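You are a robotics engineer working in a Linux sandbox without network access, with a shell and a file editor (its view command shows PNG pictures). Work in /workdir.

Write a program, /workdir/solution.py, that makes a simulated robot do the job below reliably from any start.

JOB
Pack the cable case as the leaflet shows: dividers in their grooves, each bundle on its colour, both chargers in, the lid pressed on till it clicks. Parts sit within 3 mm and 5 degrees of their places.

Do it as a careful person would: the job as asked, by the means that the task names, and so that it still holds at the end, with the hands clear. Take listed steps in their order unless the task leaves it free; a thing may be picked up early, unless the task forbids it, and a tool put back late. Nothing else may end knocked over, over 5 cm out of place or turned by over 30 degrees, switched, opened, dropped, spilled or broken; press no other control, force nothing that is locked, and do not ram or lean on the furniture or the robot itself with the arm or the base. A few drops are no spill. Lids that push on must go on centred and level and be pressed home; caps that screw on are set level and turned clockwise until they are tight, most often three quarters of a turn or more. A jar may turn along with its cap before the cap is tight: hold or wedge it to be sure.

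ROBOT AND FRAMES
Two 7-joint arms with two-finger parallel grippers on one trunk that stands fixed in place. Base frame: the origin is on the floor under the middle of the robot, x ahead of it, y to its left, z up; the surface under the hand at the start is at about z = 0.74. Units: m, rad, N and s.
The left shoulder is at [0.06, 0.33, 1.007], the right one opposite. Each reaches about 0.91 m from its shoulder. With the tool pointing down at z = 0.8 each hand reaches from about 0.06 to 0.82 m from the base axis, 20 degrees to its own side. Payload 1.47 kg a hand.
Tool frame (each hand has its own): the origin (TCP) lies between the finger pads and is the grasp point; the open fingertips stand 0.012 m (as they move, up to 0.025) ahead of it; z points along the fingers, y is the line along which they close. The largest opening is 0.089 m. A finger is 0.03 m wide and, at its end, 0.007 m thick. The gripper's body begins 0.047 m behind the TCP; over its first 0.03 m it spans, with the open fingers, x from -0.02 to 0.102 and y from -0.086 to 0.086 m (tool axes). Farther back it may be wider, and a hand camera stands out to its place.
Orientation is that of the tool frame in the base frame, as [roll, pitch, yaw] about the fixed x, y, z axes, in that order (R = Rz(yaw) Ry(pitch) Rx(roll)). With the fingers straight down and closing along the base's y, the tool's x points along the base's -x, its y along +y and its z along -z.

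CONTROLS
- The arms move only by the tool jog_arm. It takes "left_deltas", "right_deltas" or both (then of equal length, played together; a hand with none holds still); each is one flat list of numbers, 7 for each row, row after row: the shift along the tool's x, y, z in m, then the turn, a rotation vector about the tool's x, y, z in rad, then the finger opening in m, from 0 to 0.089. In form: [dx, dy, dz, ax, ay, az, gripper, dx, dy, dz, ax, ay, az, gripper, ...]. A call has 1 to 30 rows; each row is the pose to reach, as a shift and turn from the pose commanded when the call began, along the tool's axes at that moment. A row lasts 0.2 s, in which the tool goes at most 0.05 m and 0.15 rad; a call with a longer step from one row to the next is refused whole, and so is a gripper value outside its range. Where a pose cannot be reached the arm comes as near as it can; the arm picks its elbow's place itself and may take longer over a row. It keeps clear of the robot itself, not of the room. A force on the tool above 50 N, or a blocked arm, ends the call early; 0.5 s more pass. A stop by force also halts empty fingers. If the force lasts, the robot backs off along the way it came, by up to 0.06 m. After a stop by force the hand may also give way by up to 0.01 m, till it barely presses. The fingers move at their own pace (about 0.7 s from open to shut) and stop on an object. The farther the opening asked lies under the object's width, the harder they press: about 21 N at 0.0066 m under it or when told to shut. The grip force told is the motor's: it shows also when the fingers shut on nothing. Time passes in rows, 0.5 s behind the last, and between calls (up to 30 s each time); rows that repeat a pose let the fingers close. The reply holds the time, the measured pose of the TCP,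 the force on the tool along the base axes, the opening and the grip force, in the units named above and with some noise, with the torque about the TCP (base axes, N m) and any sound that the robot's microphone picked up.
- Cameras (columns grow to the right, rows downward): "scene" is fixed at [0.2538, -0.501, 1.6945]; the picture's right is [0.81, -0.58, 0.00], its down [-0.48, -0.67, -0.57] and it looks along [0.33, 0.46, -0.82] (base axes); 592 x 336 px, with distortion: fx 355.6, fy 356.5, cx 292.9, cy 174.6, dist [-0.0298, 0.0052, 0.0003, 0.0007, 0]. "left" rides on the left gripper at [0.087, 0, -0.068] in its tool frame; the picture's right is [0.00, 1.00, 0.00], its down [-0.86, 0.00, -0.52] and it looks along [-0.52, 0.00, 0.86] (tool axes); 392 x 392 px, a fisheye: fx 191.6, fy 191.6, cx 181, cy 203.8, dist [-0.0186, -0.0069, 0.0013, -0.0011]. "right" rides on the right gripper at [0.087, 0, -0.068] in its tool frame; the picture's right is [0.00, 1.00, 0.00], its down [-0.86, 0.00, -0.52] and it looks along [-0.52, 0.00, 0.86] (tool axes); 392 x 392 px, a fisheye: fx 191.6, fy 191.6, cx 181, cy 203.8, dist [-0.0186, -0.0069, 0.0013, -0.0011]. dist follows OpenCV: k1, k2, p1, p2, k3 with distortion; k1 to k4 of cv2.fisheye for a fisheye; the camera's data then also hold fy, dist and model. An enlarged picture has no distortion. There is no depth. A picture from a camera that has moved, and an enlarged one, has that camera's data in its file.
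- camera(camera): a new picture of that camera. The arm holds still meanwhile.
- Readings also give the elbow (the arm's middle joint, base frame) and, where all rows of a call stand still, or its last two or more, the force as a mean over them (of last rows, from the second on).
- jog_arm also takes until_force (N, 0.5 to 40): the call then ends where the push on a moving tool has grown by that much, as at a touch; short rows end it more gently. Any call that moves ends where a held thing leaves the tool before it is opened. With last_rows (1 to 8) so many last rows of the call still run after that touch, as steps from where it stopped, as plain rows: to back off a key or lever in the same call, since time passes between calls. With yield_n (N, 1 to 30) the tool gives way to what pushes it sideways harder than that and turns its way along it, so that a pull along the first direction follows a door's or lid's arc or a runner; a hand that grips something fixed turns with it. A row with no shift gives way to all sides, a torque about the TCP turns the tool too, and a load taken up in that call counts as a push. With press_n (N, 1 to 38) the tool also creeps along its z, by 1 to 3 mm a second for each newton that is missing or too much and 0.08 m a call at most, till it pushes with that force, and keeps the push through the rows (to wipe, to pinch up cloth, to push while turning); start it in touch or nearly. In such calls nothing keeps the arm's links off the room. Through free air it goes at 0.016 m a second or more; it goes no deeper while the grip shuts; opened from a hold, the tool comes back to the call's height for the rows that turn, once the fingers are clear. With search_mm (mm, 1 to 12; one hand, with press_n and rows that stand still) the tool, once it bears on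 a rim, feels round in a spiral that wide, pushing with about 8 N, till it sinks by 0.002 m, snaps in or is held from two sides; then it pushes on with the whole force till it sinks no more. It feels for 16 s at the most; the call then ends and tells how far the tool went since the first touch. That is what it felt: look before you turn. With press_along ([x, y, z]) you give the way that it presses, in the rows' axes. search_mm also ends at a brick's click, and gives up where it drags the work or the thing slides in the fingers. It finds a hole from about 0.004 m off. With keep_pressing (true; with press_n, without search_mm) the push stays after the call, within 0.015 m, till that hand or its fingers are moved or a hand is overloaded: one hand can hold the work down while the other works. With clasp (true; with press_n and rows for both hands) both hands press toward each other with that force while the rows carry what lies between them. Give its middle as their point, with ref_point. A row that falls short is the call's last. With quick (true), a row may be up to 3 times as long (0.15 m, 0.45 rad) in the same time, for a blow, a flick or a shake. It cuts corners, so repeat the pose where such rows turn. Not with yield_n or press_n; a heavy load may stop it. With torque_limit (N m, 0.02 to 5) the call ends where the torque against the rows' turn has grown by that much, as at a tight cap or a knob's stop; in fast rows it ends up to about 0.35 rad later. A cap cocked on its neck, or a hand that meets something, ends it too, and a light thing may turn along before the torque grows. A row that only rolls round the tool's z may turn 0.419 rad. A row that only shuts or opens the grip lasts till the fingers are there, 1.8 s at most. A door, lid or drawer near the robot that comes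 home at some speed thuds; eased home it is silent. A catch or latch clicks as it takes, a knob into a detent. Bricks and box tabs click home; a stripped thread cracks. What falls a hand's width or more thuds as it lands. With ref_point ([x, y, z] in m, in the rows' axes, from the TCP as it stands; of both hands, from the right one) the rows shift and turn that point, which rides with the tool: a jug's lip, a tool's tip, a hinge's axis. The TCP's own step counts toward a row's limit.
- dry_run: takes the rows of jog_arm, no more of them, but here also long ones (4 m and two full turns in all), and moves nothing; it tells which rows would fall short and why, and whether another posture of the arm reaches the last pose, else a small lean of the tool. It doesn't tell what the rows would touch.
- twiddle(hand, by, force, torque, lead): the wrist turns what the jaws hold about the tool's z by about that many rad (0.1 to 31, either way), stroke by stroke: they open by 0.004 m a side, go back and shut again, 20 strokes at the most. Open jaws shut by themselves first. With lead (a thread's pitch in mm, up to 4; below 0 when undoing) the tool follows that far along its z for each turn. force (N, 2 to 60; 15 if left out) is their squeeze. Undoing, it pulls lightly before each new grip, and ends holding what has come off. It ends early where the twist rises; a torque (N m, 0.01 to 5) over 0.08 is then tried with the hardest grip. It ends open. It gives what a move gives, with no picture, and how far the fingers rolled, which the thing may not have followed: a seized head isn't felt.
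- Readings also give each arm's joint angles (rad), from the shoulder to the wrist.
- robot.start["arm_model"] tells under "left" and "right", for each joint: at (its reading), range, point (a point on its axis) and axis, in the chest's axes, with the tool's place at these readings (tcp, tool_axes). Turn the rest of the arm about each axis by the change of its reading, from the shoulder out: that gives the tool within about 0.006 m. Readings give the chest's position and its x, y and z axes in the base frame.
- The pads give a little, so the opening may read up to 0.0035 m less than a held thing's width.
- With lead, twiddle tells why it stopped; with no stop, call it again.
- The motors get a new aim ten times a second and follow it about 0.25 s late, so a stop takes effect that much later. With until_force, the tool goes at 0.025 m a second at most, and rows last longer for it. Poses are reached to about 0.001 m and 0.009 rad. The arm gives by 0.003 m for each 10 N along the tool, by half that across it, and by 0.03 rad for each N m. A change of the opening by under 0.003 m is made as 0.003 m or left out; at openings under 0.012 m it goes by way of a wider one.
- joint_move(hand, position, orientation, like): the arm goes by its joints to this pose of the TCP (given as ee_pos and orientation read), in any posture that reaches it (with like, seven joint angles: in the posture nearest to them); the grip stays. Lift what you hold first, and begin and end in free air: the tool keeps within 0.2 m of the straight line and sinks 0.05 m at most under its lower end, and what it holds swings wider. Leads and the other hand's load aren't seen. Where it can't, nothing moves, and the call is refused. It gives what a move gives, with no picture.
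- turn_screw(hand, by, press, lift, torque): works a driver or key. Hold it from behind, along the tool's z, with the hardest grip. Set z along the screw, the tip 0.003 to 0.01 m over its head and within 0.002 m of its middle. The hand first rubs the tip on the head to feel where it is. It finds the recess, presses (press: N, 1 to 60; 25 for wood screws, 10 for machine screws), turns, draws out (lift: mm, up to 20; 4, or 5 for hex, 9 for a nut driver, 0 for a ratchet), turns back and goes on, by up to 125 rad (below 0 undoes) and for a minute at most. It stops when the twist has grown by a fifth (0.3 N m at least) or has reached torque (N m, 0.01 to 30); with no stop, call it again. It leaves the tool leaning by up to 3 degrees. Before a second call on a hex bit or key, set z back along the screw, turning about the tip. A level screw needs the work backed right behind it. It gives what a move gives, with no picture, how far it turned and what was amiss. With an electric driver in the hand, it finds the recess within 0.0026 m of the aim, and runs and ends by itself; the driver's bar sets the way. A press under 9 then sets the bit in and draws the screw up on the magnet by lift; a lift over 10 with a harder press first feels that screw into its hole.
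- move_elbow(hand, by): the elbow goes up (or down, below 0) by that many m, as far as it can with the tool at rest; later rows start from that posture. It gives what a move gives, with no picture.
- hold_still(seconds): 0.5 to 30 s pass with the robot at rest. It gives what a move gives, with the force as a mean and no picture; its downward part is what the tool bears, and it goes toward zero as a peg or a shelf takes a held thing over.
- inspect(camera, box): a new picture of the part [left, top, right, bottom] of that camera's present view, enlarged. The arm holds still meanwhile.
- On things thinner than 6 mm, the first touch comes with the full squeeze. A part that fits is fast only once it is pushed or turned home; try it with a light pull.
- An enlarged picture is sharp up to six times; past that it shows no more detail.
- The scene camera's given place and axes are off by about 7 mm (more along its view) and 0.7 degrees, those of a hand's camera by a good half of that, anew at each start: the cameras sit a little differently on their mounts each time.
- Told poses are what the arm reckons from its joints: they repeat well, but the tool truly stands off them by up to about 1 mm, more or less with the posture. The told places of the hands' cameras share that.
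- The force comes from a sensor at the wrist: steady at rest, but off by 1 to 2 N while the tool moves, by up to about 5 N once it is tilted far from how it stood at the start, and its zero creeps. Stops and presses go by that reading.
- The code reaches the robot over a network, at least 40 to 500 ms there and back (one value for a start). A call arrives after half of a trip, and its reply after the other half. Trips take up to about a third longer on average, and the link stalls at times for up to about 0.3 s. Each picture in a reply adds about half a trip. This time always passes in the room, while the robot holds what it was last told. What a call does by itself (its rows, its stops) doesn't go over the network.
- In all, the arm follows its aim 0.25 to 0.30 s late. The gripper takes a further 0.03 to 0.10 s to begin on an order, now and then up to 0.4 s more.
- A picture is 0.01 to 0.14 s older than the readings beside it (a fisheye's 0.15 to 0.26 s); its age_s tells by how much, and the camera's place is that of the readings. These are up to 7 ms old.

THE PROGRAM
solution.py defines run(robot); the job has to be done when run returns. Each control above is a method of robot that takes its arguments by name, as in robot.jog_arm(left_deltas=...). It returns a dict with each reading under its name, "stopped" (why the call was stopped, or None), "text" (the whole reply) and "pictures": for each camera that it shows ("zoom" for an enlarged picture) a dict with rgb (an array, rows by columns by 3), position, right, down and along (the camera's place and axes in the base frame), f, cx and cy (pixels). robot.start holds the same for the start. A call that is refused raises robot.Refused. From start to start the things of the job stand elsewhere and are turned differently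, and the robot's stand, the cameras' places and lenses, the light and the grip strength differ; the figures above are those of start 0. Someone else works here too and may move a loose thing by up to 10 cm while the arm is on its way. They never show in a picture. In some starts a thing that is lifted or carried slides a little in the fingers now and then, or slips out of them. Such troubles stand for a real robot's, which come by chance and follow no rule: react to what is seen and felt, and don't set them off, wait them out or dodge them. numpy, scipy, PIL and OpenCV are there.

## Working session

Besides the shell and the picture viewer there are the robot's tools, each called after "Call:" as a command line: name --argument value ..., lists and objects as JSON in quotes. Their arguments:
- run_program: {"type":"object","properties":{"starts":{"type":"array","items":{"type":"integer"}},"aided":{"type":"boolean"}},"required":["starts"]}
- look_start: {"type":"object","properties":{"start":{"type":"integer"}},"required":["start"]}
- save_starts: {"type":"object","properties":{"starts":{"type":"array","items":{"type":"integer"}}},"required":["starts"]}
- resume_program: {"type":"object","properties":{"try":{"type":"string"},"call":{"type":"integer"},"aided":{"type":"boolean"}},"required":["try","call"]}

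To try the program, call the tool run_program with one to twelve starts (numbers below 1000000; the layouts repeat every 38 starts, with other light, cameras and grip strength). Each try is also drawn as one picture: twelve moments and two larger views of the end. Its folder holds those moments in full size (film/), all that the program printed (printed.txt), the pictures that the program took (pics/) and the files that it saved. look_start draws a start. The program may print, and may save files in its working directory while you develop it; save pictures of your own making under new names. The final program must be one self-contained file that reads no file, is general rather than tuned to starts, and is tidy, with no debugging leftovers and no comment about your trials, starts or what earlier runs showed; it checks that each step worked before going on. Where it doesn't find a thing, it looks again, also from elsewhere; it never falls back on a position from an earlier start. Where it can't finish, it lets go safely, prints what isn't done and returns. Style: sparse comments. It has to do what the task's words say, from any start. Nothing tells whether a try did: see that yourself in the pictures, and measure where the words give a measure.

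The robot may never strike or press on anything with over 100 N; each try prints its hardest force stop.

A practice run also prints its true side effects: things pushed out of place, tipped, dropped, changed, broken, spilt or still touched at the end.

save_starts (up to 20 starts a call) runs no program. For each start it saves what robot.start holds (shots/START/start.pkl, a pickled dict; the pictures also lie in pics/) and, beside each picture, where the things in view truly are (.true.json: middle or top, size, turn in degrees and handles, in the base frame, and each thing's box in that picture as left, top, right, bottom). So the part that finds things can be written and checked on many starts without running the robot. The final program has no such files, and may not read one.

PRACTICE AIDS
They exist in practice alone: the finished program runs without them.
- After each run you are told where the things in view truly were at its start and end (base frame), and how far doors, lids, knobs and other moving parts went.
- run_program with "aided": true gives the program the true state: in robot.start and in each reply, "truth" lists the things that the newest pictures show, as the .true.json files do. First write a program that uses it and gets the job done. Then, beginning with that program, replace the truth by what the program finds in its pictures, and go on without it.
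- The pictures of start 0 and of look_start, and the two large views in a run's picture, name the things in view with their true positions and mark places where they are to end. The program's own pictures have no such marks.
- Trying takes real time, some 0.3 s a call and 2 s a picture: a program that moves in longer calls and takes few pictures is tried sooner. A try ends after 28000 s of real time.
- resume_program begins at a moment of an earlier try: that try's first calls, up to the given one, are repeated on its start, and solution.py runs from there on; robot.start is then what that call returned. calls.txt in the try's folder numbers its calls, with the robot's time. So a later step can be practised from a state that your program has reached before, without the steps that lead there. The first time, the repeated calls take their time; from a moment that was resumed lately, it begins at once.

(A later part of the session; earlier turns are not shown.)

```bash
cd /workdir; cat src/p_job.py
```

```text
# The work place.

LOOKOUTS = np.array([(0.05, -0.275), (-0.08, -0.24), (0.15, -0.22), (0.15, 0), (-0.13, 0), (0.08, 0.31), (-0.06, 0.3),
                     (0.12, 0.42), (-0.21, -0.17), (-0.21, 0.17)])
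ROLLS = (0, 4, -4, 8, -8, 12, -12, 17, -17)
HALF_TURNS = (np.eye(4), turn(z=np.pi))


@dataclass
class Jaws:
    """The opening to come with, the readings of a good grip, how early the fingers may land, the most weight."""

    gap: float
    least: float
    most: float
    slack: float = 0.0
    load: float = 1.6

    def hold(self, opening):
        return self.least < opening < self.most


@dataclass
class Grasp:
    """How a thing is taken: hold is the tool's pose in its frame, seat its goal in the case's frame."""

    thing: np.ndarray
    hold: np.ndarray
    seat: np.ndarray
    jaws: Jaws
    arm: Arm = None

    @property
    def tool(self):
        return self.thing @ self.hold

    @property
    def approach(self):
        return backed(self.tool, 0.04)

    @property
    def carried(self):
        return self.arm.tool @ inv(self.hold)


def pinches(spot, yaws, leans, rolls=(0,), width=0.0):
    """Holds at a spot, the best first."""
    pairs = sorted(itertools.product(leans, rolls), key=lambda pair: leans.index(pair[0]) + abs(pair[1]) / 3)
    return [pinch(spot, yaw, lean * DEG, roll * DEG, width) for lean, roll in pairs for yaw in yaws]


def touches(spot):
    return pinches(spot, np.arange(4) * np.pi / 2, (0, 10, 20, 30))


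def first(options):
    return next((option for option in options if option is not None), None)


class Bench:
    """Looking, reaching and gripping at the work place."""

    def __init__(self, robot):
        self.robot = robot
        self.arms = [Arm(robot, side, self.has_room) for side in ("left", "right")]
        self.case = self.origin = self.grasp = None
        self.outline, self.cross_walls = case_outline(), CROSS_WALLS
        self.setbacks, self.fallen, self.width = 0, False, 0.0
        self.known, self.blocked, self.views = [], [], []

    def nearest(self, point):
        return sorted(self.arms, key=lambda arm: norm(arm.shoulder - point))

    def use(self, arm):
        """Sends the other arm home."""
        for other in self.arms:
            if other is not arm and distance(other.aim, other.home) > 0.01:
                other.travel(other.home)
        self.case = level((*self.case[:2, 3], arm.height), yaw_of(self.case))

    def has_room(self, points):
        """Whether points are clear of the leaflet and the wall."""
        if self.origin is None:
            return True
        x, y, z = apply(inv(self.origin), points).T
        return (x < 0.273 + 0.55 * z).all() and (y < 0.54).all()

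    def inspect(self, point, away, radius=None, steps=((0, 0, 0),), arm=None):
        """The arm that looked at a point from above, and its view after each of the steps to the side."""
        for arm, lean in itertools.product([arm] if arm else self.nearest(point), (11, 21, 31, 41, 51, 1, -9)):
            poses = [shift(*side) @ arm.vantage(point, away, lean * DEG) for side in steps]
            if arm.reaches(*poses):
                self.use(arm)
                arm.gap, views = 0.0, []
                for pose in poses:
                    arm.travel(pose)
                    views.append(arm.look(point, radius) if radius else arm.look())
                return arm, views
        raise OutOfReach("a place could not be looked at")

    def is_over_case(self, pose, margin):
        return (np.abs(place_of(inv(self.case) @ pose)[:2]) < (0.07 + margin, 0.155 + margin)).all()

    def meets_case(self, tool, gap):
        """Whether open fingers would stand in one of the case's walls."""
        finger = np.mgrid[-15:16:5, 0:14:6.5, -14:23:12].reshape(3, -1).T * MM + (0, gap / 2, 0)
        x, y, z = apply(inv(self.case) @ tool, np.vstack([finger, finger * (1, -1, 1)])).T
        in_wall = (np.abs(x) > 0.063) | (np.abs(y[:, None] - self.cross_walls).min(1) < 4 * MM)
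        return (in_wall & (np.abs(x) < 0.072) & (np.abs(y) < 0.157) & (z < RIM)).any()

    def beside(self, chart):
        """The cells that lie beside the work place."""
        x, y, _ = np.moveaxis(apply(inv(self.origin), chart.points), -1, 0)
        return (x > 0.268) | (y < -0.388) | (y > 0.535)

    def off_limits(self, chart):
        """The cells beside the work place and those of the case or, after a setback, of known parts of it."""
        if self.setbacks and self.is_over_case(chart.pose, 0.045):
            return np.any([self.beside(chart), *(chart.covered_by(apply(self.case, part)) for part in self.known)], 0)
        return self.beside(chart) | over_case(chart, self.case)

    def survey(self, expected, height, pitch):
        """Yields a chart from one lookout after another; after a setback the first shows the case."""
        lookouts = sorted(LOOKOUTS, key=lambda lookout: norm(lookout - expected))
        for spot in [self.case] * (self.setbacks > 0) + [self.origin @ shift(x, y) for x, y in lookouts]:
            with suppress(OutOfReach):
                arm, (view,) = self.inspect(place_of(spot), 0.27)
                yield Chart(view, raised(spot, arm.height - spot[2, 3] + height), 0.27, 0.28, pitch)

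    def stereo(self, point, radius, across=None):
        """Two views of a point from places that lie apart along a direction, by default side by side."""
        outward = turn(z=self.nearest(point)[0].bearing(shift(*point)))
        across = outward[:3, 1] if across is None else across
        steps = np.outer(np.array([0.045, -0.045]) - 0.015 * (across @ outward[:3, 0]), across)
        self.views = self.inspect(point, 0.175, radius, steps)[1]
        return self.views

    def clutter(self, tool, gap):
        """How uneven the last two views are where the open fingers would come down."""
        spots = [tool @ shift(0, side * (gap / 2 + 0.006), 0.015) for side in (1, -1)]
        return max(np.log(Chart(view, spot, 0.017, 0.008, MM).rgb + 20).std((0, 1)).mean()
                   for view in self.views for spot in spots)

    def free_places(self):
        """Yields poses on the bare table in front of the board."""
        view = self.inspect(apply(self.origin, (-0.15, 0, 0)), 0.27)[1][0]
        for y in (0, 0.06, -0.06, 0.12, -0.12, 0.18, -0.18):
            spot = self.origin @ shift(-0.15, y, TABLE - self.origin[2, 3]) @ turn(z=np.pi / 2)
            chart = Chart(view, spot, 0.08, 0.045, 3 * MM)
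            if chart.seen.mean() > 0.8 and is_wood(chart.rgb[chart.seen]).mean() > 0.99:
                yield from (spot @ turn(z=yaw * DEG) for yaw in (0, 180, 25, -25, 155, -155))

    def find_case(self, arm):
        for x, y in ((0, 0), (-0.05, 0.1), (-0.05, -0.1)):
            if self.grasp:
                arm.rise(0.04)
                view = arm.look()
            else:
                view = self.inspect(apply(self.origin, (x, y, 0)), 0.29, arm=arm)[1][0]
            rough = spot_case(view, arm.height)
            if rough is not None and (case := fit_case(view, rough, self.outline, 14 * MM)) is not None:
                self.case = case
                return
        raise Setback("the case was not found")

    def hover(self, arm, pose_on_case):
        """Goes to a pose over the case, wherever that now stands, and returns the view from there."""
        for _ in range(4):
            if not arm.reaches(self.case @ pose_on_case):
                raise Setback("the case is out of reach")
            (arm.carry if self.grasp else arm.travel)(self.case @ pose_on_case)
            view = arm.look()
            before, case = self.case, fit_case(view, self.case, self.outline, 7 * MM)
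            if case is None:
                self.find_case(arm)
                continue
            self.case = case
            if distance(before, case) < 4 * MM:
                return view
        raise Setback("the case could not be sighted")

    def prepare(self):
        views = [arm.view(arm.picture) for arm in self.arms]
        for arm in self.arms:
            arm.swing(arm.home)
        looks = itertools.chain(views, (arm.look() for arm in self.arms))
        self.case = first(spot_case(view, self.arms[0].height) for view in looks)
        if self.case is None:
            raise Setback("the case was not found")
        self.origin = self.case
        for arm in self.arms:
            self.persist(self.calibrate, arm)
        self.origin = self.case

    def calibrate(self, arm):
        """Finds the case's height by touch, then the camera's mount from several views of the case."""
        self.use(arm)
        arm.gap, arm.mount = 0.0, arm.told_mount
        outward = np.r_[(place_of(self.case) - arm.shoulder)[:2], 0]
        stations = [level(place_of(self.case) - outward * max(0, 1 - reach / norm(outward)) + (0, 0, 0.15),
                          arm.bearing(self.case)) for reach in (0.62, 0.58, 0.54, 0.5)]
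        views = []
        for side, twist in ((0.08, 0), (0, -2), (0, 0), (0, 2), (-0.08, 0)):
            stands = [station @ shift(y=side) @ hand(twist) for station in stations]
            arm.travel(next(filter(arm.reaches, stands), stands[-1]))
            views.append(arm.look())
        for view in views[2:] + views[:2]:
            if (pose := spot_case(view, arm.height)) is not None:
                break
        else:
            raise Setback("the case was not found")
        self.case = pose = slide_to_edges(view, pose, self.outline, 14 * MM, 0.07, 2 * MM)
        floors = [pinch(pose @ shift(-0.01, LANES[colour], FLOOR)) for colour in (3, 2, 1, 4, 0)]
        floor = next(filter(arm.reaches, floors), floors[-1])
        arm.travel(raised(floor, 0.045))
        if not arm.feel(raised(floor, 0.012), pace=4 * MM) or arm.feel(raised(floor, -0.012)):
            raise Setback("the case's floor was not felt")
        height = apply(arm.tool, (0, 0, finger_length(0) - 0.6 * MM))[2] - FLOOR
        views.append(arm.look())
        arm.rise(0.03)
        spread = (10 * MM, 10 * MM, 0.2 * MM, 0.001, 0.001, 0.03)
        pose, mount, share = fit(views, raised(pose, height - pose[2, 3]), self.outline, spread,
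                                 np.geomspace(13, 0.9, 20) * MM, (5 * MM,) * 3 + (0.008,) * 3)
        if share < 0.6:
            raise Setback("the views of the case disagree")
        arm.mount, arm.height, self.case = arm.mount @ mount, height, level((*pose[:2, 3], height), yaw_of(pose))

    def suits(self, arm, grasp):
        """Whether an arm can both take a thing and seat it, with a grip that has not just failed."""
        tips = grasp.tool @ shift(z=finger_length(0))
        if any(distance(tips, tried) < 0.011 and abs(tips[:3, 1] @ tried[:3, 1]) > 0.9 for tried in self.blocked):
            return False
        return (arm.reaches(grasp.tool, spare=6 * MM) and arm.reaches(grasp.approach)
                and arm.reaches(self.case @ grasp.seat @ grasp.hold, spare=0.03))

    def plan(self, grasps):
        """The first of the grasps that suits an arm, or None."""
        return first(replace(grasp, arm=arm) for grasp in grasps
                     for arm in self.nearest(place_of(grasp.thing)) if self.suits(arm, grasp))

    def take(self, grasp, sight=None):
        """Takes a thing. sight(arm, pose) gives its pose as seen from just above it, or None."""
        arm, jaws = grasp.arm, grasp.jaws
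        self.use(arm)
        self.blocked.append(grasp.tool @ shift(z=finger_length(0)))
        arm.gap = jaws.gap
        for _ in range(3):
            if not arm.reaches(grasp.tool, grasp.approach):
                raise Blocked("it lies out of reach")
            arm.travel(grasp.approach)
            if (seen := sight(arm, grasp.thing) if sight else grasp.thing) is None:
                raise Blocked("it is no longer where it was")
            grasp.thing = seen
            if distance(arm.aim, grasp.approach) < 5 * MM:
                break
        else:
            raise Blocked("it could not be sighted")
        arm.move(grasp.approach)
        unloaded = arm.support
        if not arm.feel(grasp.tool, force=4, pace=2.5 * MM):
            early = distance(arm.tool, grasp.tool)
            arm.move(backed(arm.tool, MM))
            if early > jaws.slack:
                arm.move(grasp.approach)
                raise Blocked("the fingers met something")
            grasp.thing = arm.aim @ inv(grasp.hold)
        arm.grip(0.0)
        self.width = arm.opening
        if not jaws.hold(self.width):
            arm.grip(jaws.gap)
            raise Blocked(f"the grip read {self.width:.4f} m")
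        self.grasp = grasp
        arm.move(backed(grasp.tool, 0.012), backed(grasp.tool, 0.045), pace=0.012)
        if not jaws.hold(arm.opening):
            raise Blocked("it slipped while it was lifted")
        if unloaded - arm.support > jaws.load:
            raise Blocked("something else came along")
        self.blocked.clear()

    def release(self, gap):
        self.grasp.arm.grip(gap)
        self.grasp = None

    def put_down(self, place):
        arm, goal = self.grasp.arm, place @ self.grasp.hold
        arm.carry(raised(goal, 0.025))
        arm.feel(raised(goal, -4 * MM), pace=1.5 * MM)
        self.release(self.grasp.jaws.gap)
        arm.move(backed(arm.aim, 0.05), pace=0.015)

    def set_aside(self, thing, holds, jaws, places, sight=None):
        """Moves a thing to one of the places, and returns that."""
        places = list(itertools.islice(places, 6))
        holds = sorted(holds, key=lambda hold: self.meets_case(thing @ hold, jaws.gap))
        grasp = self.plan(Grasp(thing, hold, inv(self.case) @ place, jaws) for hold in holds for place in places)
        if grasp is None:
            raise Setback("it lies out of reach")
        place = self.case @ grasp.seat
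        self.take(grasp, sight)
        self.put_down(place)
        return place

    def draw_away(self, middle, spots):
        """Drags a thing off the case where the fingers have no room at the spots along it. Returns the shift."""
        middle = inv(self.case) @ middle
        spots = apply(middle, np.outer(spots, (1, 0, 0))) * (1, 1, 0)
        away = min(spots - np.clip(spots, (-0.07, -0.155, 0), (0.07, 0.155, 0)), key=norm)
        if not (self.setbacks and middle[2, 3] < 0.026 and 0 < norm(away) < 0.034):
            return np.eye(4)
        top = shift(*place_of(middle) + away * max(0.017 / norm(away) - 1, 0) + (0, 0, 0.01))
        way = shift(*self.case[:3, :3] @ away * (0.042 / norm(away) - 1))
        arm, _ = self.poke(touches(top), 4, beyond=8 * MM)
        arm.drag(way @ arm.aim, 6)
        arm.rise(0.04)
        return way

    def fish(self, expected, find_boxes, jaws, spots):
        """Takes a thing that lies askew by one of the spots along it and lays it on the bare table.

        Returns the pose of its middle there, with y across the grip.
        """
        lump = first(measure_lump(self.stereo(place_of(box), 0.09), place_of(box), find_boxes)
                     for chart in self.survey(expected, 0.025, 1.3 * MM) for box in find_boxes(chart))
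        if lump is None:
            raise Setback("it was not found")
        lump = self.draw_away(lump, spots) @ lump
        holds = [hold for z, x in itertools.product((-0.008, -0.003, 0.002, 0.007), spots)
                 for hold in pinches(shift(x, 0, z), (0, np.pi), (0, 10, 20), ROLLS[:5], 0.03)
                 if not any(self.meets_case(lump @ hold, gap) for gap in np.linspace(0, jaws.gap, 4))]
        return self.set_aside(lump, holds, jaws, (raised(place, 0.012) for place in self.free_places()))

    def meeting(self, grasps):
        """A thing's pose in mid-air at which two arms can hold it, each from its own side, or None."""
        def awkwardness(pose):
            return max((pose @ grasp.hold)[:3, 2] @ (-0.3, np.sign(grasp.arm.shoulder[1]), 0.8) for grasp in grasps)

        angles = np.arange(0, 360, 15) * DEG
        poses = [level((0.41, 0, TABLE + 0.15), yaw) @ turn(x=roll) for yaw in angles for roll in angles]
        return first(pose for pose in sorted(poses, key=awkwardness)[:16] if all(
            grasp.arm.posture(pose @ grasp.hold @ shift(z=-back)) is not None for grasp in grasps for back in (0, 0.1)
        ))

    def turn_over(self, pairs, sight=None):
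        """Takes a thing by one grasp of a pair and passes it to the other hand. Returns that hand's grasp, or None."""
        for pair, arms in itertools.product(pairs, itertools.permutations(self.arms)):
            giving, taking = (replace(grasp, arm=arm) for grasp, arm in zip(pair, arms))
            if all(map(self.suits, arms, pair)) and (meeting := self.meeting((giving, taking))) is not None:
                break
        else:
            return None
        giver, taker = arms
        self.take(giving, sight)
        giver.carry(aloft(self.case @ giving.seat @ giving.hold, TABLE + 0.175))
        giver.swing(meeting @ giving.hold)
        taker.gap = taking.jaws.gap + 0.01
        taker.swing(meeting @ taking.hold @ shift(z=-0.1))
        taker.move(meeting @ taking.hold @ shift(z=-0.04))
        if taker.feel(meeting @ taking.hold, force=4, pace=2.5 * MM):
            taker.grip(0.0)
        passed = taker.gap == 0 and taking.jaws.hold(taker.opening)
        self.grasp, idle = (taking, giving) if passed else (giving, taking)
        idle.arm.grip(idle.jaws.gap)
        idle.arm.move(idle.arm.aim @ shift(z=-0.1), pace=0.015)
        idle.arm.swing(idle.arm.home)
        self.grasp.arm.swing(aloft(taking.tool if passed else self.case @ giving.seat @ giving.hold, TABLE + 0.175))
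        if not passed:
            raise Setback("the other hand missed it")
        return taking

    def poke(self, poses, force, gap=0.0, beyond=4 * MM):
        """Brings the tool down on the case to the handiest of the poses. Returns the arm and how far above it rests."""
        def effort(option):
            return norm(change_of(inv(option[0].aim) @ option[1]) * (10, 10, 10, 1, 1, 1))

        options = sorted(itertools.product(self.arms, [self.case @ pose for pose in poses]), key=effort)
        if (option := first(option for option in options if option[0].reaches(option[1]))) is None:
            raise Setback("the case is out of reach")
        arm, goal = option
        self.use(arm)
        arm.gap = gap
        arm.travel(raised(goal, 0.06 if self.fallen else 0.028))
        if arm.feel(raised(goal, 0.005), force, pace=2.5 * MM):
            arm.feel(raised(goal, -beyond - force * 0.4 * MM), force)
        return arm, arm.tool[2, 3] - goal[2, 3] + 0.6 * MM

    def is_seated(self, top):
        """Presses on a part, to feel whether its top is where it should be."""
        arm, height = self.poke(touches(top), 7)
        arm.rise(0.035)
        return abs(height) < 2 * MM

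    def probe(self, arm, stroke, offsets, force=3.0):
        """Tries stroke(offset), a pose above an opening and one in it, until the way is free."""
        for offset in offsets:
            above, inside = stroke(offset)
            arm.move(above, pace=6 * MM)
            if arm.feel(inside, force):
                return offset
        arm.move(above, pace=6 * MM)
        raise Setback("it did not go in")

    def recover(self):
        """Puts what is held back where it came from and raises the hands."""
        if (grasp := self.grasp) and grasp.arm.opening < 1.2 * MM:
            self.fallen = True
        elif grasp:
            with suppress(Setback):
                self.put_down(grasp.thing)
            grasp.arm.grip(grasp.jaws.gap)
        self.grasp = None
        for arm in self.arms:
            with suppress(Setback):
                arm.move(aloft(arm.aim), pace=0.01)

    def persist(self, action, *arguments, tries=15):
        self.blocked = []
        for self.setbacks in range(tries):
            try:
                return action(*arguments)
            except (Setback, self.robot.Refused, ValueError, IndexError, cv2.error) as trouble:
                print(f"{action.__name__}: {trouble}")
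                self.recover()
                if not isinstance(trouble, Blocked):
                    self.blocked.clear()
        raise Setback(f"given up after {tries} tries")
```

```bash
cd /workdir; cat src/q_pack.py; cat src/e_charger.py src/f_lid.py
```

```text
# The job.

HELD = (3 * MM, 0.5 * MM, 1.5 * MM, 0.004, 0.03, 0.01)
FACES = Jaws(0.016, 0.0015, 0.0045)
EDGES, EDGES_ASKEW = Jaws(0.042, 0.026, 0.034), Jaws(0.042, 0.0015, 0.034, slack=0.011)
PLUG, WAIST, COIL = Jaws(0.021, 0.0095, 0.013), Jaws(0.038, 0.015, 0.033), Jaws(0.048, 0.015, 0.036)
COIL_ASKEW, BODY_ASKEW = Jaws(0.052, 0.006, 0.04, slack=0.02), Jaws(0.06, 0.018, 0.056, slack=0.018)
SIDES, SIDES_ASKEW = Jaws(0.046, 0.034, 0.038), Jaws(0.052, 0.034, 0.043)
HANDLE, HANDLE_ASKEW = Jaws(0.034, 0.014, 0.018, load=3.2), Jaws(0.046, 0.014, 0.023, slack=0.025, load=3.2)


class Packer(Bench):
    """The steps of the leaflet."""

    def set_divider(self, groove):
        seat = shift(0, GROOVES[groove], FLOOR)
        if self.setbacks:
            self.find_case(self.nearest(place_of(self.case))[0])
        if not (self.setbacks and self.is_seated(raised(seat, DIVIDER_TOP))):
            self.insert_divider(self.take_divider(seat))
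            if not self.is_seated(raised(seat, DIVIDER_TOP)):
                raise Setback("the divider is not down in its grooves")
        self.outline, self.cross_walls = case_outline(range(groove, 4)), np.r_[CROSS_WALLS, GROOVES[groove:]]

    def examine_divider(self, box):
        with suppress(OutOfReach):
            divider = measure_divider(self.stereo(place_of(box), 0.1, box[:3, 1]), box, self.beside)
            if divider is not None and not is_wall(inv(self.case) @ divider, self.cross_walls, 6 * MM):
                return divider
        return None

    def loose_dividers(self):
        """Yields the dividers that lie on the case, then those that stand on the board, then the others."""
        for chart in self.survey((0.05, -0.275), 34 * MM, MM):
            blobs = list(divider_blobs(chart, self.beside(chart)))
            if self.is_over_case(chart.pose, 0):
                yield from (self.examine_divider(box) for box, _, _ in blobs if self.is_over_case(box, 0.025)
                            and not is_wall(inv(self.case) @ box, 0.95 * self.cross_walls, 16 * MM))
            else:
                blobs = [blob for blob in blobs if not self.is_over_case(blob[0], 0.008)]
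                yield from (pose for pose in standing_dividers(chart, blobs) if (inv(self.origin) @ pose)[0, 3] > -0.07)
                yield from (self.examine_divider(box) for box, _, _ in blobs)

    def take_divider(self, seat):
        def sight(arm, pose):
            return sight_divider(arm.look(apply(pose, (0.03, 0, DIVIDER_TOP)), 0.06), pose, 10 * MM)

        for divider in self.loose_dividers():
            if divider is None:
                continue
            if tilt_of(divider) > 40 * DEG:
                return self.pick_up_divider(divider, seat)
            if grasp := self.plan(Grasp(divider @ end, hold, seat @ way, FACES)
                                  for hold in pinches(shift(-0.004, 0, 0.013), (0,), (15, 22, 8, 30, 0))
                                  for end in HALF_TURNS for way in HALF_TURNS):
                self.take(grasp, sight)
                return grasp
        raise Setback("no divider was found")

    def pick_up_divider(self, divider, seat):
        """Lays a fallen divider across the charger bay, where one hand can take it deep by its edges and hold
        it out to the other."""
        def by_edges(x, yaw, lean=0, roll=0):
            return pinch(shift(x * MM, 0, -0.01), yaw, lean * DEG, roll * DEG, DIVIDER_TOP)

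        plate = divider @ inv(upright_of(divider))
        flatter = turn(x=np.clip(roll_of(plate), -20 * DEG, 20 * DEG) - roll_of(plate))
        spots = sorted(range(-60, 61, 10), key=lambda x: self.clutter(plate @ by_edges(x, 0), EDGES.gap) + abs(x) / 500)
        holds = [flatter @ by_edges(*how) for how in itertools.product(spots, (0, np.pi), (0, 10), (0, 5, -5))]
        shelf = self.case @ level((0, -0.103, RIM + 1.7 * MM), np.pi / 2)
        shelf = self.set_aside(plate, holds, EDGES_ASKEW, (shelf @ way for way in HALF_TURNS))
        places = [*itertools.islice(self.free_places(), 4), self.origin @ level((-0.15, 0, -8 * MM), np.pi / 2)]
        if (divider := self.examine_divider(shelf)) is not None and tilt_of(divider) > 85 * DEG:
            plate = divider @ inv(upright_of(divider))
            ends = [plate @ end for end in HALF_TURNS if not self.meets_case(plate @ end @ by_edges(-48, np.pi), 0.04)]
            pairs = ((Grasp(end @ upright, inv(upright) @ by_edges(-48, np.pi), inv(self.case) @ end @ upright, EDGES),
                      Grasp(place, pinch(shift(0.006, 0, 0.013), 0, 15 * DEG), seat @ way, FACES))
                     for place, end, upright, way in itertools.product(places, ends, UPRIGHTS, HALF_TURNS))
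            if grasp := self.turn_over(pairs):
                return grasp
        raise Setback("the fallen divider could not be stood up")

    def insert_divider(self, grasp):
        """Puts the end under the camera into its groove, swings the other end in and lowers both."""
        arm, slope, depth = grasp.arm, 4.5 * DEG, 5.5 * MM

        def pose(sunk, tilt, along, side=0.0, swing=0.0):
            corner = self.case @ grasp.seat @ shift(DIVIDER_END + along, side, RIM - FLOOR - sunk)
            return corner @ turn(z=-swing / (2 * DIVIDER_END)) @ turn(y=tilt) @ shift(-DIVIDER_END) @ grasp.hold

        self.hover(arm, inv(self.case) @ pose(-0.012, slope, 0))
        view = arm.look(apply(grasp.carried, (0.045, 0, DIVIDER_TOP)), 0.04)
        if (seen := slide_to_end(view, grasp.carried, 8 * MM)) is None:
            raise Setback("the divider was not seen in the fingers")
        seen = fit([view], seen, divider_outline, (0.2 * MM, MM, 0, 0.002, 0, 0.01), np.array([1.5, 1, 0.8]) * MM)[0]
        grasp.hold, unloaded = inv(seen) @ arm.tool, arm.support
        side = self.probe(arm, lambda side: [pose(sunk, slope, -1.2 * MM, side) for sunk in (-3 * MM, depth)],
                          np.array([0, 0.5, -0.5, 0.1, 1, -1, -0.2, 1.5, -1.5]) * MM)
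        tilt = 3.3 * DEG
        for attempt, swing in enumerate(np.array([0, 0.9, -0.9, 1.8, -1.8, 0.9, -0.9, 2.7, -2.7]) * MM):
            along = min(0.2 + 0.25 * attempt, 1.2) * MM
            arm.follow([pose(depth, tilt, along, side, swing)])
            if arm.support < unloaded + 2 and arm.feel(pose(depth, 0, along, side, swing), force=2.5):
                if arm.support < unloaded + 1.2:
                    break
            tilt = tilt_of(arm.aim @ inv(grasp.hold)) + (arm.support - unloaded - 2.5) * 0.15 * DEG
        else:
            raise Setback("the divider did not find its second groove")
        floor = raised(arm.aim, depth - (RIM - FLOOR))
        arm.feel(raised(floor, 4 * MM), force=6, pace=2.5 * MM)
        arm.feel(raised(floor, -3 * MM), force=6)
        self.release(0.014)
        arm.rise(0.046)

    def lay_bundle(self, colour, laid=False):
        self.known = [rectangle(-0.06, 0.06, LANES[colour] - 0.018, LANES[colour] + 0.018, FLOOR)]
        if self.setbacks:
            self.find_case(self.nearest(place_of(self.case))[0])
        if not ((laid or self.setbacks) and self.lies_in_lane(colour)):
            self.lower_bundle(self.take_bundle(colour), colour)
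        self.centre_bundle(colour)

    def examine_lane(self, colour):
        seat, views = shift(0, LANES[colour], FLOOR), []
        middle = apply(seat, (-0.003, 0, 0.018))
        self.use(arm := self.nearest(apply(self.case, middle))[0])
        arm.gap = 0.0
        above = inv(self.case) @ arm.vantage(apply(self.case, middle), 0.15, 11 * DEG)
        self.hover(arm, shift(y=0.033) @ above)
        views.append(arm.look(apply(self.case, middle), 0.066))
        arm.move(self.case @ shift(y=-0.033) @ above)
        views.append(arm.look(apply(self.case, middle), 0.066))
        return bundle_in_lane(views, self.case @ seat, colour)

    def lies_in_lane(self, colour):
        """Whether a bundle is upright in its lane; one that is felt on its side there is first rolled off the wall."""
        if self.examine_lane(colour) is not None:
            return True
        for side in (1, -1) if self.fallen else ():
            spot = shift(0.005, LANES[colour] + 0.011 * side, 0.03)
            arm, height = self.poke(pinches(spot, (0, np.pi), (0, 8)), 3, beyond=3 * MM)
            if on_side := -1.8 * MM < height < 4.5 * MM:
                arm.drag(shift(*-0.022 * side * self.case[:3, 1]) @ arm.aim, 3)
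            arm.rise(0.035)
            if on_side:
                return self.examine_lane(colour) is not None
        return False

    def examine_bundle(self, colour, centre):
        """A last grip that met the plug's flat sides tells that the bundle lies on its side."""
        return measure_bundle(self.stereo(centre, 0.08), colour, centre, self.off_limits, 5 * MM < self.width < 9 * MM)

    def take_bundle(self, colour):
        seat, tip = shift(0, LANES[colour], FLOOR), TIPS[colour]

        def by_plug(bundle):
            """Only the fingers' lower corners take the plug, so that they fit into the lane."""
            for lean in np.array([30, 25, 35, 20, 40]) * DEG:
                corner = tip[0] - 0.7 * MM + 0.02 * (lean - 30 * DEG)
                hold = pinch(shift(corner + 0.015 * np.cos(lean), 0.85 * tip[1], tip[2] - 5.9 * MM), 0, lean)
                yield Grasp(bundle, hold, seat, PLUG)

        def by_loop(x):
            return pinch(shift(x, 0, 0.006), np.pi * (x < 0), width=0.03)

        def sight(arm, pose):
            points = apply(pose, [tip, FAR[colour], (0, 0, 0.014)])
            view = arm.look(points[2], 0.072)
            if (trace := trace_bundle(view, colour, points[2], self.off_limits)) is None:
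                return None
            plug, far_loop = at_height(view, trace[0], points[0, 2]), at_height(view, trace[2], points[1, 2])
            seen = bundle_pose(colour, plug, far_loop, pose)
            return seen if distance(seen, pose) < 6 * MM else None

        def confirm(arm, pose):
            centre = apply(pose, (0, 0, 0.014))
            chart = Chart(arm.look(centre, 0.072), shift(*centre), 0.1, 0.1, 0.7 * MM)
            return first(pose for _, box in bundle_blobs(chart, colour, self.off_limits(chart))
                         if distance(box, chart.pose) < 0.011 and abs(box[:3, 0] @ pose[:3, 0]) > 0.97)

        def boxes(chart, shortest=35 * MM):
            return (box for _, box in bundle_blobs(chart, colour, self.off_limits(chart), shortest))

        charts = self.survey((0.08, 0.31), 16 * MM, 1.3 * MM) if self.setbacks % 3 < 2 else ()
        bundle = first(self.examine_bundle(colour, place_of(box)) for chart in charts for box in boxes(chart, 75 * MM))
        if bundle is None:
            place = self.fish((0.08, 0.31), boxes, COIL_ASKEW, (0, 0.025, -0.025))
            bundle = self.examine_bundle(colour, place_of(place))
        elif (way := self.draw_away(bundle @ shift(z=0.014), (-0.045, 0, 0.035)))[:3, 3].any():
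            bundle = self.examine_bundle(colour, apply(way @ bundle, (0, 0, 0.014)))
        for _ in range(4):
            if bundle is None:
                raise Setback(f"the {COLOURS[colour]} bundle was not made out")
            if tilt_of(bundle) < 45 * DEG and (grasp := self.plan(by_plug(bundle))):
                self.take(grasp, sight)
                return grasp
            places = list(itertools.islice((place for place in self.free_places() if self.plan(by_plug(place))), 6))
            topside = shift(z=0.014) @ turn(x=-roll_of(bundle)) @ shift(z=-0.014)
            pairs = ((Grasp(bundle, topside @ by_loop(giving), inv(self.case) @ spot @ inv(topside), COIL),
                      Grasp(place, by_loop(taking), inv(self.case) @ place, COIL))
                     for giving, taking in ((0.036, -0.022), (-0.024, 0.034))
                     for spot in places[:2] for place in places)
            if tilt_of(bundle) > 45 * DEG and (grasp := self.turn_over(pairs, confirm)):
                self.put_down(place := grasp.thing)
            else:
                holds = [topside @ hold for x in (0.0055, 0.034, -0.024)
                         for hold in pinches(shift(x, 0, 0.007), (0, np.pi), (0, 10, 20, 30), ROLLS)]
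                place = self.set_aside(bundle, holds, WAIST, (place @ inv(topside) for place in places), confirm)
            bundle = self.examine_bundle(colour, apply(place, (0, 0, 0.014)))
        raise Setback("the bundle does not come to lie well")

    def lower_bundle(self, grasp, colour):
        arm, tip = grasp.arm, TIPS[colour]
        beside = LANES[colour] + 0.092 * np.sign(arm.shoulder[1])
        arm.carry(self.case @ shift(0, beside if beside < 0.15 else 0.215, RIM + 0.014) @ grasp.hold)
        carried = grasp.carried
        view = arm.look(apply(carried, (0, 0, 0.015)), 0.068)
        chart = Chart(view, carried @ shift(z=0.015), 0.08, 0.04, 0.7 * MM)
        blob, _ = next(bundle_blobs(chart, colour, ~chart.within(carried, 0.075, 0.032)), (None, None))
        if blob is None:
            raise Setback("the bundle was not seen in the fingers")
        seen = bundle_pose(colour, apply(carried, tip), chart.middle(blob & (chart.x > 2 * MM)))
        hold = inv(seen) @ arm.tool
        corner, back = apply(hold, [(-0.015, 0, 0.025), (-0.015, 0, 0.008)])
        squeeze = corner[1] - np.clip(corner[1], -0.8 * MM, 0.8 * MM)
        goal = (grasp.seat @ shift(0.015 + np.clip(-0.063 - back[0], 0, 2 * MM), 0, 0.5 * MM)
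                @ turn(z=squeeze / 0.063) @ shift(-0.015) @ hold)
        self.hover(arm, raised(goal, 0.046))
        self.probe(arm, lambda offset: [self.case @ shift(*offset, z) @ goal for z in (0.036, 0.009)],
                   np.array([(0, 0), (0.8, 0), (0.5, 0.8), (0.5, -0.8), (1.6, 0)]) * MM)
        arm.feel(raised(arm.aim, -0.009), force=6)
        self.release(arm.opening + 2.6 * MM)
        arm.rise(0.016, pace=4 * MM)
        arm.gap = 0.03
        arm.rise(0.03)

    def centre_bundle(self, colour):
        """Looks at a bundle in its lane and, where it is rolled or off its place, corrects that with the fingertips."""
        seat = shift(0, LANES[colour], FLOOR)
        for leeway in np.array([1.8, 1.8, 2, 2, 2.2, 2.4, 2.6]) * MM:
            if (error := self.examine_lane(colour)) is None:
                raise Setback("the bundle is not in its lane")
            middle, yaw, roll = apply(error, (0, 0, 0.015)) * (1, 1, 0), yaw_of(error), roll_of(error)
            loop = apply(error, FAR[colour])
            if abs(roll) > 7 * DEG:
                spot = shift(loop[0] + 0.013, np.clip(loop[1] + 0.009 * np.sign(roll), -0.007, 0.007),
                             STRANDS[colour, int(roll < 0)])
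                arm, _ = self.poke(pinches(seat @ spot, (0,), (20, 30)), 4, beyond=0.6 * MM)
            elif norm(middle) > leeway or abs(yaw) > 3.8 * DEG:
                spot = shift(loop[0] - 0.007, np.clip(loop[1], -3 * MM, 3 * MM), 0.023)
                arm, _ = self.poke(pinches(seat @ spot, (0, np.pi), (0, 8)), 3, gap=0.01)
                home = self.case @ seat @ turn(z=-yaw) @ shift(*-middle) @ inv(self.case @ seat)
< truncated lines 255-283 >
...    if norm(middle) < 1.8 * MM and abs(yaw) < 3 * DEG and tilt_of(error) < 5 * DEG:
                break
            top = apply(error, (0, 0, CHARGER_TOP)) - np.clip(middle, -6 * MM, 6 * MM)
            arm, _ = self.poke(pinches(seat @ shift(*top), (0, np.pi), (0, 8)), 4, gap=0.012)
            home = self.case @ seat @ turn(z=-yaw) @ shift(*-middle) @ inv(self.case @ seat)
            arm.drag(home @ arm.aim, 6)
            arm.rise(0.035)
            self.find_case(arm)
        return self.is_seated(raised(seat, CHARGER_TOP))

    def take_charger(self, seat):
        def holds(leans, rolls=(0,), x=0.001):
            return pinches(shift(x, 0, 0.012), (0, np.pi), leans, rolls, 0.036)

        def plan(charger, leans=(0, 10, 20)):
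            return self.plan(Grasp(charger, hold, seat, SIDES) for hold in holds(leans))

        def sight(arm, pose):
            view = arm.look(apply(pose, (0, 0, 0.012)), 0.05)
            return refine(view, pose, charger_outline, 7 * MM, (3 * MM, 3 * MM, MM, 0.03, 0.03, 0.05), 0.6)

        def boxes(chart, leeway=8 * MM):
            return charger_blobs(chart, self.off_limits(chart), leeway)

        charts = self.survey((0.05, -0.275), 16 * MM, 1.5 * MM) if self.setbacks % 3 < 2 else ()
        charger = first(self.examine_charger(place_of(box)) for chart in charts for box in boxes(chart, 0))
        if charger is None:
            place = self.fish((0.05, -0.275), boxes, BODY_ASKEW, (0, 0.012, -0.012))
            if self.width < CHARGER_TOP + 4 * MM:
                place = self.topple(place)
            charger = self.examine_charger(place_of(place))
        elif (way := self.draw_away(charger @ shift(z=0.012), (0,)))[:3, 3].any():
            charger = self.examine_charger(apply(way @ charger, (0, 0, 0.016)))
        for _ in range(3):
            if charger is None:
                raise Setback("the charger was not made out")
            if grasp := plan(charger):
                self.take(grasp, sight)
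                return grasp
            askew = [hold for x in (0.001, 0.016, -0.014) for hold in holds((0, 10, 20, 30), ROLLS, x)]
            places = (place for place in self.free_places() if plan(place, (0,)))
            place = self.set_aside(charger, askew, SIDES_ASKEW, places, sight)
            charger = self.examine_charger(apply(place, (0, 0, 0.016)))
        raise Setback("the charger does not come to lie well")

    def topple(self, place):
        """Pushes over a charger that stands on edge. Returns where it falls."""
        for arm, way, lean in itertools.product(self.nearest(place_of(place)), HALF_TURNS, (0, 15 * DEG, 30 * DEG)):
            forward = np.sign(place[0, 1]) * -place[:3, 1]
            end = pinch(raised(place @ way, 0.014), 0, lean)
            start = shift(*-0.034 * forward) @ end
            if arm.reaches(start, end):
                self.use(arm)
                arm.gap = 0.0
                arm.travel(raised(start, 0.03))
                if arm.feel(start, pace=2.5 * MM):
                    arm.feel(end, force=6, pace=2.5 * MM)
                arm.rise(0.04)
                return shift(*forward * 0.03) @ place
        raise Setback("the charger lies out of reach")

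    def lower_charger(self, grasp):
        arm = grasp.arm
        self.hover(arm, raised(grasp.seat @ grasp.hold, 0.04))
        view = arm.look(apply(grasp.carried, (0, 0, 0.012)), 0.045)
        seen = refine(view, grasp.carried, charger_outline, 2 * MM, HELD, 0.5)
        if seen is None:
            raise Setback("the charger was not seen in the fingers")
        grasp.hold = inv(seen) @ arm.tool
        goal = self.case @ grasp.seat @ grasp.hold
        arm.move(raised(goal, 0.036))
        arm.feel(raised(goal, 0.021), pace=3 * MM)
        offsets = [(0, 0), (0, 0.6), (0, -0.6), (0.8, 0), (-0.8, 0), (0.8, 1), (-0.8, -1), (0.8, -1), (-0.8, 1)]
        self.probe(arm, lambda offset: [shift(*offset, z) @ goal for z in (0.02, 3 * MM)], np.array(offsets) * MM)
        arm.feel(raised(arm.aim, -7 * MM), force=4)
        width = arm.opening
        for slack in (1.7, 2.0, 2.3):
            arm.grip(0.0)
            arm.grip(width + slack * MM)
            if arm.squeeze < 1.5:
                break
        self.grasp = None
        arm.rise(0.016, pace=3 * MM)
        arm.gap = 0.046
        arm.rise(0.03)

    def take_lid(self):
        seat, handle = shift(z=RIM) @ turn(z=np.pi / 2), shift(z=LID_TOP + 2 * MM)

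        def plan(lid, leans=(10, 0, 20, 30)):
            ways = [way for way in HALF_TURNS if lid[:3, 0] @ (self.case @ seat @ way)[:3, 0] > -0.1]
            return self.plan(Grasp(lid @ end, hold, seat @ way @ end, HANDLE)
                             for hold in pinches(handle, (0,), leans) for end in HALF_TURNS for way in ways)

        def sight(arm, pose):
            view = arm.look()
            seen = refine(view, raised(pose, arm.height - pose[2, 3]), lid_outline, 10 * MM, LYING, 0.5)
            return seen if seen is not None and fit([view], seen, lid_ends, (0,) * 6, [1.5 * MM])[2] > 0.25 else None

        if self.setbacks:
            with suppress(Setback):
                self.find_case(self.nearest(place_of(self.case))[0])
        for _ in range(3):
            lid = first(spot_lid(chart, self.beside(chart) | over_case(chart, self.case), self.case)
                        for chart in self.survey((0.15, 0), 20 * MM, 2 * MM))
            if lid is None:
                raise Setback("the lid was not found")
            lies_flat = lid[2, 3] < self.case[2, 3] + 2 * MM
            if lies_flat and (grasp := plan(lid)):
                self.take(grasp, sight)
                return grasp
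            way = turn(z=np.sign(lid[:3, 0] @ self.case[:3, 1]) * np.pi / 2)
            places = (self.origin @ shift(0.166, y) @ way for y in (0, 0.11, -0.11, 0.16, -0.16))
            self.set_aside(lid, pinches(handle, (0, np.pi), (10, 0, 20, 30, 40), ROLLS), HANDLE_ASKEW,
                           (place for place in places if plan(place, (10, 20))), sight if lies_flat else None)
        raise Setback("the lid does not come to lie well")

    def fit_lid(self):
        """Hooks the lid over one corner of the case, lays it down and presses. Returns whether it clicked."""
        grasp = self.take_lid()
        arm = grasp.arm
        arm.move(raised(grasp.tool, 0.012))
        seen = refine(arm.look(), grasp.carried, lid_outline, 2 * MM, (3 * MM, MM, MM, 0.05, 0.01, 0.01), 0.45)
        if seen is None:
            raise Setback("the lid was not seen in the fingers")
        grasp.hold = inv(seen) @ arm.tool

        def pose(sunk, tilt, gap):
            corner = grasp.seat @ shift(*LID_HALF + gap, -sunk)
            return corner @ turn(-3 * DEG * tilt, 1.2 * DEG * tilt) @ shift(*-LID_HALF) @ grasp.hold

        self.hover(arm, pose(-0.025, 0, 0))
        depth = 4.5 * MM
        self.probe(arm, lambda gap: [self.case @ pose(sunk, 1, gap) for sunk in (-4 * MM, depth)], (2.5 * MM, 4 * MM))
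        self.probe(arm, lambda gap: [self.case @ pose(depth, tilt, gap) for tilt in (1, 0)],
                   np.array([-1.2, -2, -3]) * MM, force=4)
        top = arm.aim
        for travel in (0.012, 0.02, 0.028):
            arm.feel(raised(top, -travel), force=35, pace=2 * MM)
            if clicked := arm.heard_click():
                break
        arm.follow([arm.tool])
        self.release(HANDLE.gap)
        arm.rise(0.06)
        return clicked

    def press_lid(self):
        for y in (0.06, -0.06, 0.12, -0.12):
            arm, _ = self.poke(touches(shift(0, y, RIM + 4 * MM)), 36, beyond=0.012)
            clicked = arm.heard_click()
            arm.rise(0.07)
            if clicked:
                return
        raise Setback("the lid did not click")

    def review(self):
        """Where something has fallen, it may have shifted the bundles."""
        if self.fallen:
            for colour in range(5):
                self.persist(self.lay_bundle, colour, True)
        self.known, self.fallen = [], False

    def pack_dividers(self):
        for groove in reversed(range(4)):
            self.persist(self.set_divider, groove)
        self.outline, self.fallen = case_outline(range(4), patches=False), False

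    def pack_bundles(self):
        for colour in reversed(range(5)):
            self.persist(self.lay_bundle, colour)
        self.review()

    def pack_chargers(self):
        for pocket in range(2):
            self.persist(self.seat_charger, pocket)
        self.review()

    def close_lid(self):
        if not self.persist(self.fit_lid):
            self.persist(self.press_lid, tries=2)

    def pack(self):
        steps = {"finding the case": self.prepare, "the dividers": self.pack_dividers, "the bundles": self.pack_bundles,
                 "the chargers": self.pack_chargers, "the lid": self.close_lid}
        for done, action in enumerate(steps.values()):
            try:
                action()
            except (Setback, self.robot.Refused) as trouble:
                print(f"Not done: {', '.join(list(steps)[done:])} ({trouble}).")
                break
        for arm in self.arms:
            with suppress(Setback, self.robot.Refused):
                arm.travel(arm.home)


# A charger. Its origin is the middle of its body's underside; the prongs point along x.

CHARGER_TOP = 23 * MM
CHARGER = np.vstack([
    corners(-half, half) + (0, 0, 11.5 * MM)
    for half in np.array([(21, 15.5, 9), (18.5, 18, 8.5), (18.5, 15, 11.5)]) * MM
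])


def charger_outline(view, pose):
    return silhouette(view, pose, CHARGER, BLUISH, 2.5 * MM)


def charger_blobs(chart, ignore, leeway=0.0):
    white = cv2.medianBlur(whiteness(chart.rgb), 3) * (chart.seen & ~ignore)
    mask = white > 0.6 * np.sort(white, axis=None)[-round(500e-6 / chart.pitch**2)]
    for blob in chart.blobs(chart.clean(mask, 3 * MM, 12 * MM), 700e-6):
        pose, length, width = chart.box(blob)
        if 30 * MM < length < 62 * MM + 2 * leeway and 24 * MM - leeway < width < 56 * MM + leeway:
            yield pose


def prong_contrast(view, pose):
    chart = Chart(view, pose @ shift(0.031, 0, 0.013), 4 * MM, 14 * MM, 0.25 * MM)
    profile = chart.rgb.mean(0)
    ridge = np.minimum(*(norm(profile - np.roll(profile, side, 0), axis=1) for side in (-10, 10)))
    ridge = np.minimum(ridge, np.roll(ridge, -51))[np.abs(chart.y[0] + 6.35 * MM) < 3.5 * MM]
    return ridge.max() / view.rgb.mean()


def measure_charger(views, centre, ignore):
    """A charger's pose from two views of a point near it, or None."""
    boxes = []
    for view in views:
        chart = Chart(view, shift(*centre), 0.07, 0.07, MM)
        blobs = charger_blobs(chart, ignore(chart))
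        boxes.append(min(blobs, key=lambda box: norm(place_of(box) - centre), default=None))
        if boxes[-1] is None:
            return None
    x, y, z = crossing(views, [place_of(box) for box in boxes])[0]
    guesses = [level((x, y, np.clip(z - centre[2], -0.01, 0.01) + centre[2] - 0.016), yaw_of(boxes[0]) + k * np.pi / 2)
               for k in range(2)]
    spread, reaches = (4 * MM, 4 * MM, 5 * MM, 0.15, 0.15, 0.15), np.array([5, 4, 3, 2, 1.5, 1, 0.8]) * MM
    pose, _, share = max((fit(views, guess, charger_outline, spread, reaches) for guess in guesses), key=lambda r: r[2])
    ends = [pose, pose @ turn(z=np.pi)]
    contrasts = [sum(prong_contrast(view, end) for view in views) for end in ends]
    return ends[np.argmax(contrasts)] if share > 0.55 and max(contrasts) > 2 * min(contrasts) else None


# The lid. Its origin is the middle of its lower edge; its handle runs along x.

LID_HALF, LID_TOP = np.array([158.5, 73.5]) * MM, 11.5 * MM
LID = corners((*-LID_HALF, 0), (*LID_HALF, LID_TOP))
LID_PLATE = np.mgrid[-1:1:22j, -1:1:11j, :1].reshape(3, -1).T * (*LID_HALF, 0)
SLOPES = np.mgrid[-0.24:0.24:17j, -0.45:0.45:31j].reshape(2, -1).T


def lid_outline(view, pose):
    return silhouette(view, pose, LID, BLUISH, 5 * MM)


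def lid_ends(view, pose):
    edges = lid_outline(view, pose)
    return edges[np.abs(edges[:, 4]) > 0.7]


def resting(flat, case):
    """The pose in which the lid comes to rest over a place: on the board, on the case or leaning on it."""
    on_case = (np.abs(apply(inv(case) @ flat, LID_PLATE)[:, :2]) < (0.07, 0.155)).all(1)
    heights = ((RIM - 2 * MM) * on_case - SLOPES @ LID_PLATE[:, :2].T).max(1)
    lengthwise, crosswise = np.arctan(SLOPES[heights.argmin()])
    return raised(flat, case[2, 3] + heights.min() - flat[2, 3]) @ turn(x=crosswise, y=-lengthwise)


def greyness(rgb):
    return whiteness(rgb) / (rgb.max(-1) + 1)


def haze_sinks(chart, ignore):
    """A map whose sum over a patch tells along how many metres of its outline the board turns greyer."""
    blur = 2 * MM / chart.pitch
    slopes = np.array(np.gradient(greyness(cv2.GaussianBlur(chart.rgb, (0, 0), blur)))) / chart.pitch
    usable = chart.seen & ~ignore & binary_erosion(~chart.clean(is_wood(chart.rgb), 8 * MM, 4 * MM), iterations=2)
    down, right = binary_erosion(usable, iterations=2) * np.tanh(slopes / 20) * chart.pitch
    return -cv2.GaussianBlur(np.gradient(down, axis=0) + np.gradient(right, axis=1), (0, 0), blur)


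def is_veiled(view, case):
    """Whether the lanes' colours look washed out, as they do under the lid."""
    eye = apply(inv(case), view.eye)
    points = apply(case, [(x, y, 0.018) for x in np.linspace(-0.045, 0.045, 16) for y in LANES])
    points = points[view.sees(points) & np.tile(np.abs(LANES - eye[1]) < 0.45 * eye[2], 16)]
    return len(points) > 24 and np.median(greyness(view.sample(view.project(points)[None]))) > 0.33


def spot_lid(chart, ignore, case):
    """The lid's pose from the haze that it casts on the board and on the case, or None."""
    def evidence(pose):
        return sinks[chart.covered_by(apply(pose, LID))].sum()

    def best_near(pose, pitches, score):
        for pitch in pitches:
            pose = max((resting(level(place_of(pose) + (x, y, 0), yaw_of(pose) + swing / 0.2), case)
                        for x, y, swing in itertools.product(np.arange(-4, 5) * pitch, repeat=3)), key=score)
        return pose

    sinks, guesses = haze_sinks(chart, ignore), []
    for yaw in np.arange(0, 180, 2) * DEG:
        patch = np.float32(chart.within(chart.pose @ turn(z=yaw), *LID_HALF))
        sums = cv2.filter2D(sinks, -1, patch, borderType=cv2.BORDER_CONSTANT)
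        guesses.append((sums.max(), level(chart.points.reshape(-1, 3)[sums.argmax()], yaw_of(chart.pose) + yaw)))
    pose = best_near(max(guesses, key=lambda guess: guess[0])[1], (6 * MM, 1.5 * MM), evidence)
    if evidence(pose) > 0.2:
        return pose
    if is_veiled(chart.view, case):
        shut = apply(case @ turn(z=np.pi / 2), LID)[:, :2]
        return best_near(case @ turn(z=np.pi / 2), (8 * MM, 2 * MM),
                         lambda pose: evidence(pose) - 2 * norm(apply(pose, LID)[:, :2] - shut, axis=1).mean())
    return None
```

```bash
cd /workdir; cat dev/load.py; cat runs/061_start129/printed.txt | head -60; ls runs/061_start129/pics | wc -l; cat runs/061_start129/pics/460_left.json; ls runs/061_start129
```

```text
import pickle,json,time,glob,sys,os
for _f in sorted(glob.glob('/workdir/src/*.py')): exec(compile(open(_f).read(),_f,'exec'))
from PIL import Image
np.set_printoptions(precision=2,suppress=True,linewidth=200)
def things(s):
    T=json.load(open(f'/workdir/shots/{s}/pics/000_scene.true.json'))['things']
    for h in('left','right'):
        for t in json.load(open(f'/workdir/shots/{s}/pics/000_{h}.true.json'))['things']:
            if not any(u['centre']==t['centre'] for u in T): T.append(t)
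    return T
def show(im,name='/tmp/a.png'): Image.fromarray(np.clip(im,0,255).astype(np.uint8)).save(name)
def sheet(ims,cols,name='/tmp/a.png'):
    h=max(i.shape[0] for i in ims); w=max(i.shape[1] for i in ims); out=np.zeros((h*((len(ims)+cols-1)//cols),w*cols,3),np.uint8)
    for k,i in enumerate(ims): out[k//cols*h:k//cols*h+i.shape[0],k%cols*w:k%cols*w+i.shape[1]]=np.clip(i,0,255)
    show(out,name)
def log(run):
    L=pickle.load(open(sorted(glob.glob(f'/workdir/runs/{run}*/log.pkl'),key=len)[0],'rb'))
    for e in L:
        e['pic']['rgb']=cv2.imdecode(e['pic']['rgb'],1); e['kind']=e['tag'][0] if isinstance(e['tag'],tuple) else e['tag']
    return L
NOMINAL=frame((0.08655,0,-0.068),[(0,1,0),(-0.8557,0,-0.5174),(-0.5174,0,0.8557)])
def view_of(e,mount=None):
    m=e['mount'] if mount is None else mount
    return View(e['pic'],e['tool'],e['opening'],m if norm(m[:3,3])>0.05 else NOMINAL@m)
def lit(im,g=0.7): return (255*(np.clip(im,0,255)/255)**g).astype(np.uint8)
def label(im,t): im=im.copy(); cv2.putText(im,str(t),(2,12),0,0.42,(255,255,0)); return im
def dots(im,uv,c=(255,0,255),k=1):
    for u in uv: cv2.circle(im,tuple(int(round((a+.5)*k-.5)) for a in u),0,c,-1)
    return im
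RUNS=['020_start%d'%s for s in (4,8,12,23,27,29,35,66,70)]
def true_pose(t,d=0): return level((*t['centre'][:2],t['centre'][2]-t['size'][2]/2),np.radians(t['yaw']+d))
lay_bundle: it was not found
lay_bundle: it was not found
lay_bundle: it was not found
lay_bundle: it was not found
lay_bundle: it was not found
lay_bundle: it was not found
lay_bundle: it was not found
lay_bundle: it was not found
lay_bundle: it was not found
lay_bundle: it was not found
lay_bundle: it was not found
lay_bundle: it was not found
lay_bundle: it was not found
lay_bundle: it was not found
lay_bundle: it was not found
Not done: the bundles, the chargers, the lid (given up after 15 tries).
908
{"position": [0.6273, 0.2514, 1.0123], "right": [-0.1391, -0.9903, -0.002], "down": [-0.9289, 0.1298, 0.3468], "along": [-0.3432, 0.05, -0.9379], "f": 191.6, "cx": 181.0, "cy": 203.8, "fy": 191.6, "dist": [-0.0186, -0.0069, 0.0013, -0.0011], "model": "fisheye", "age_s": 0.216}calls.txt
film
film.png
pics
printed.txt
solution.py
```

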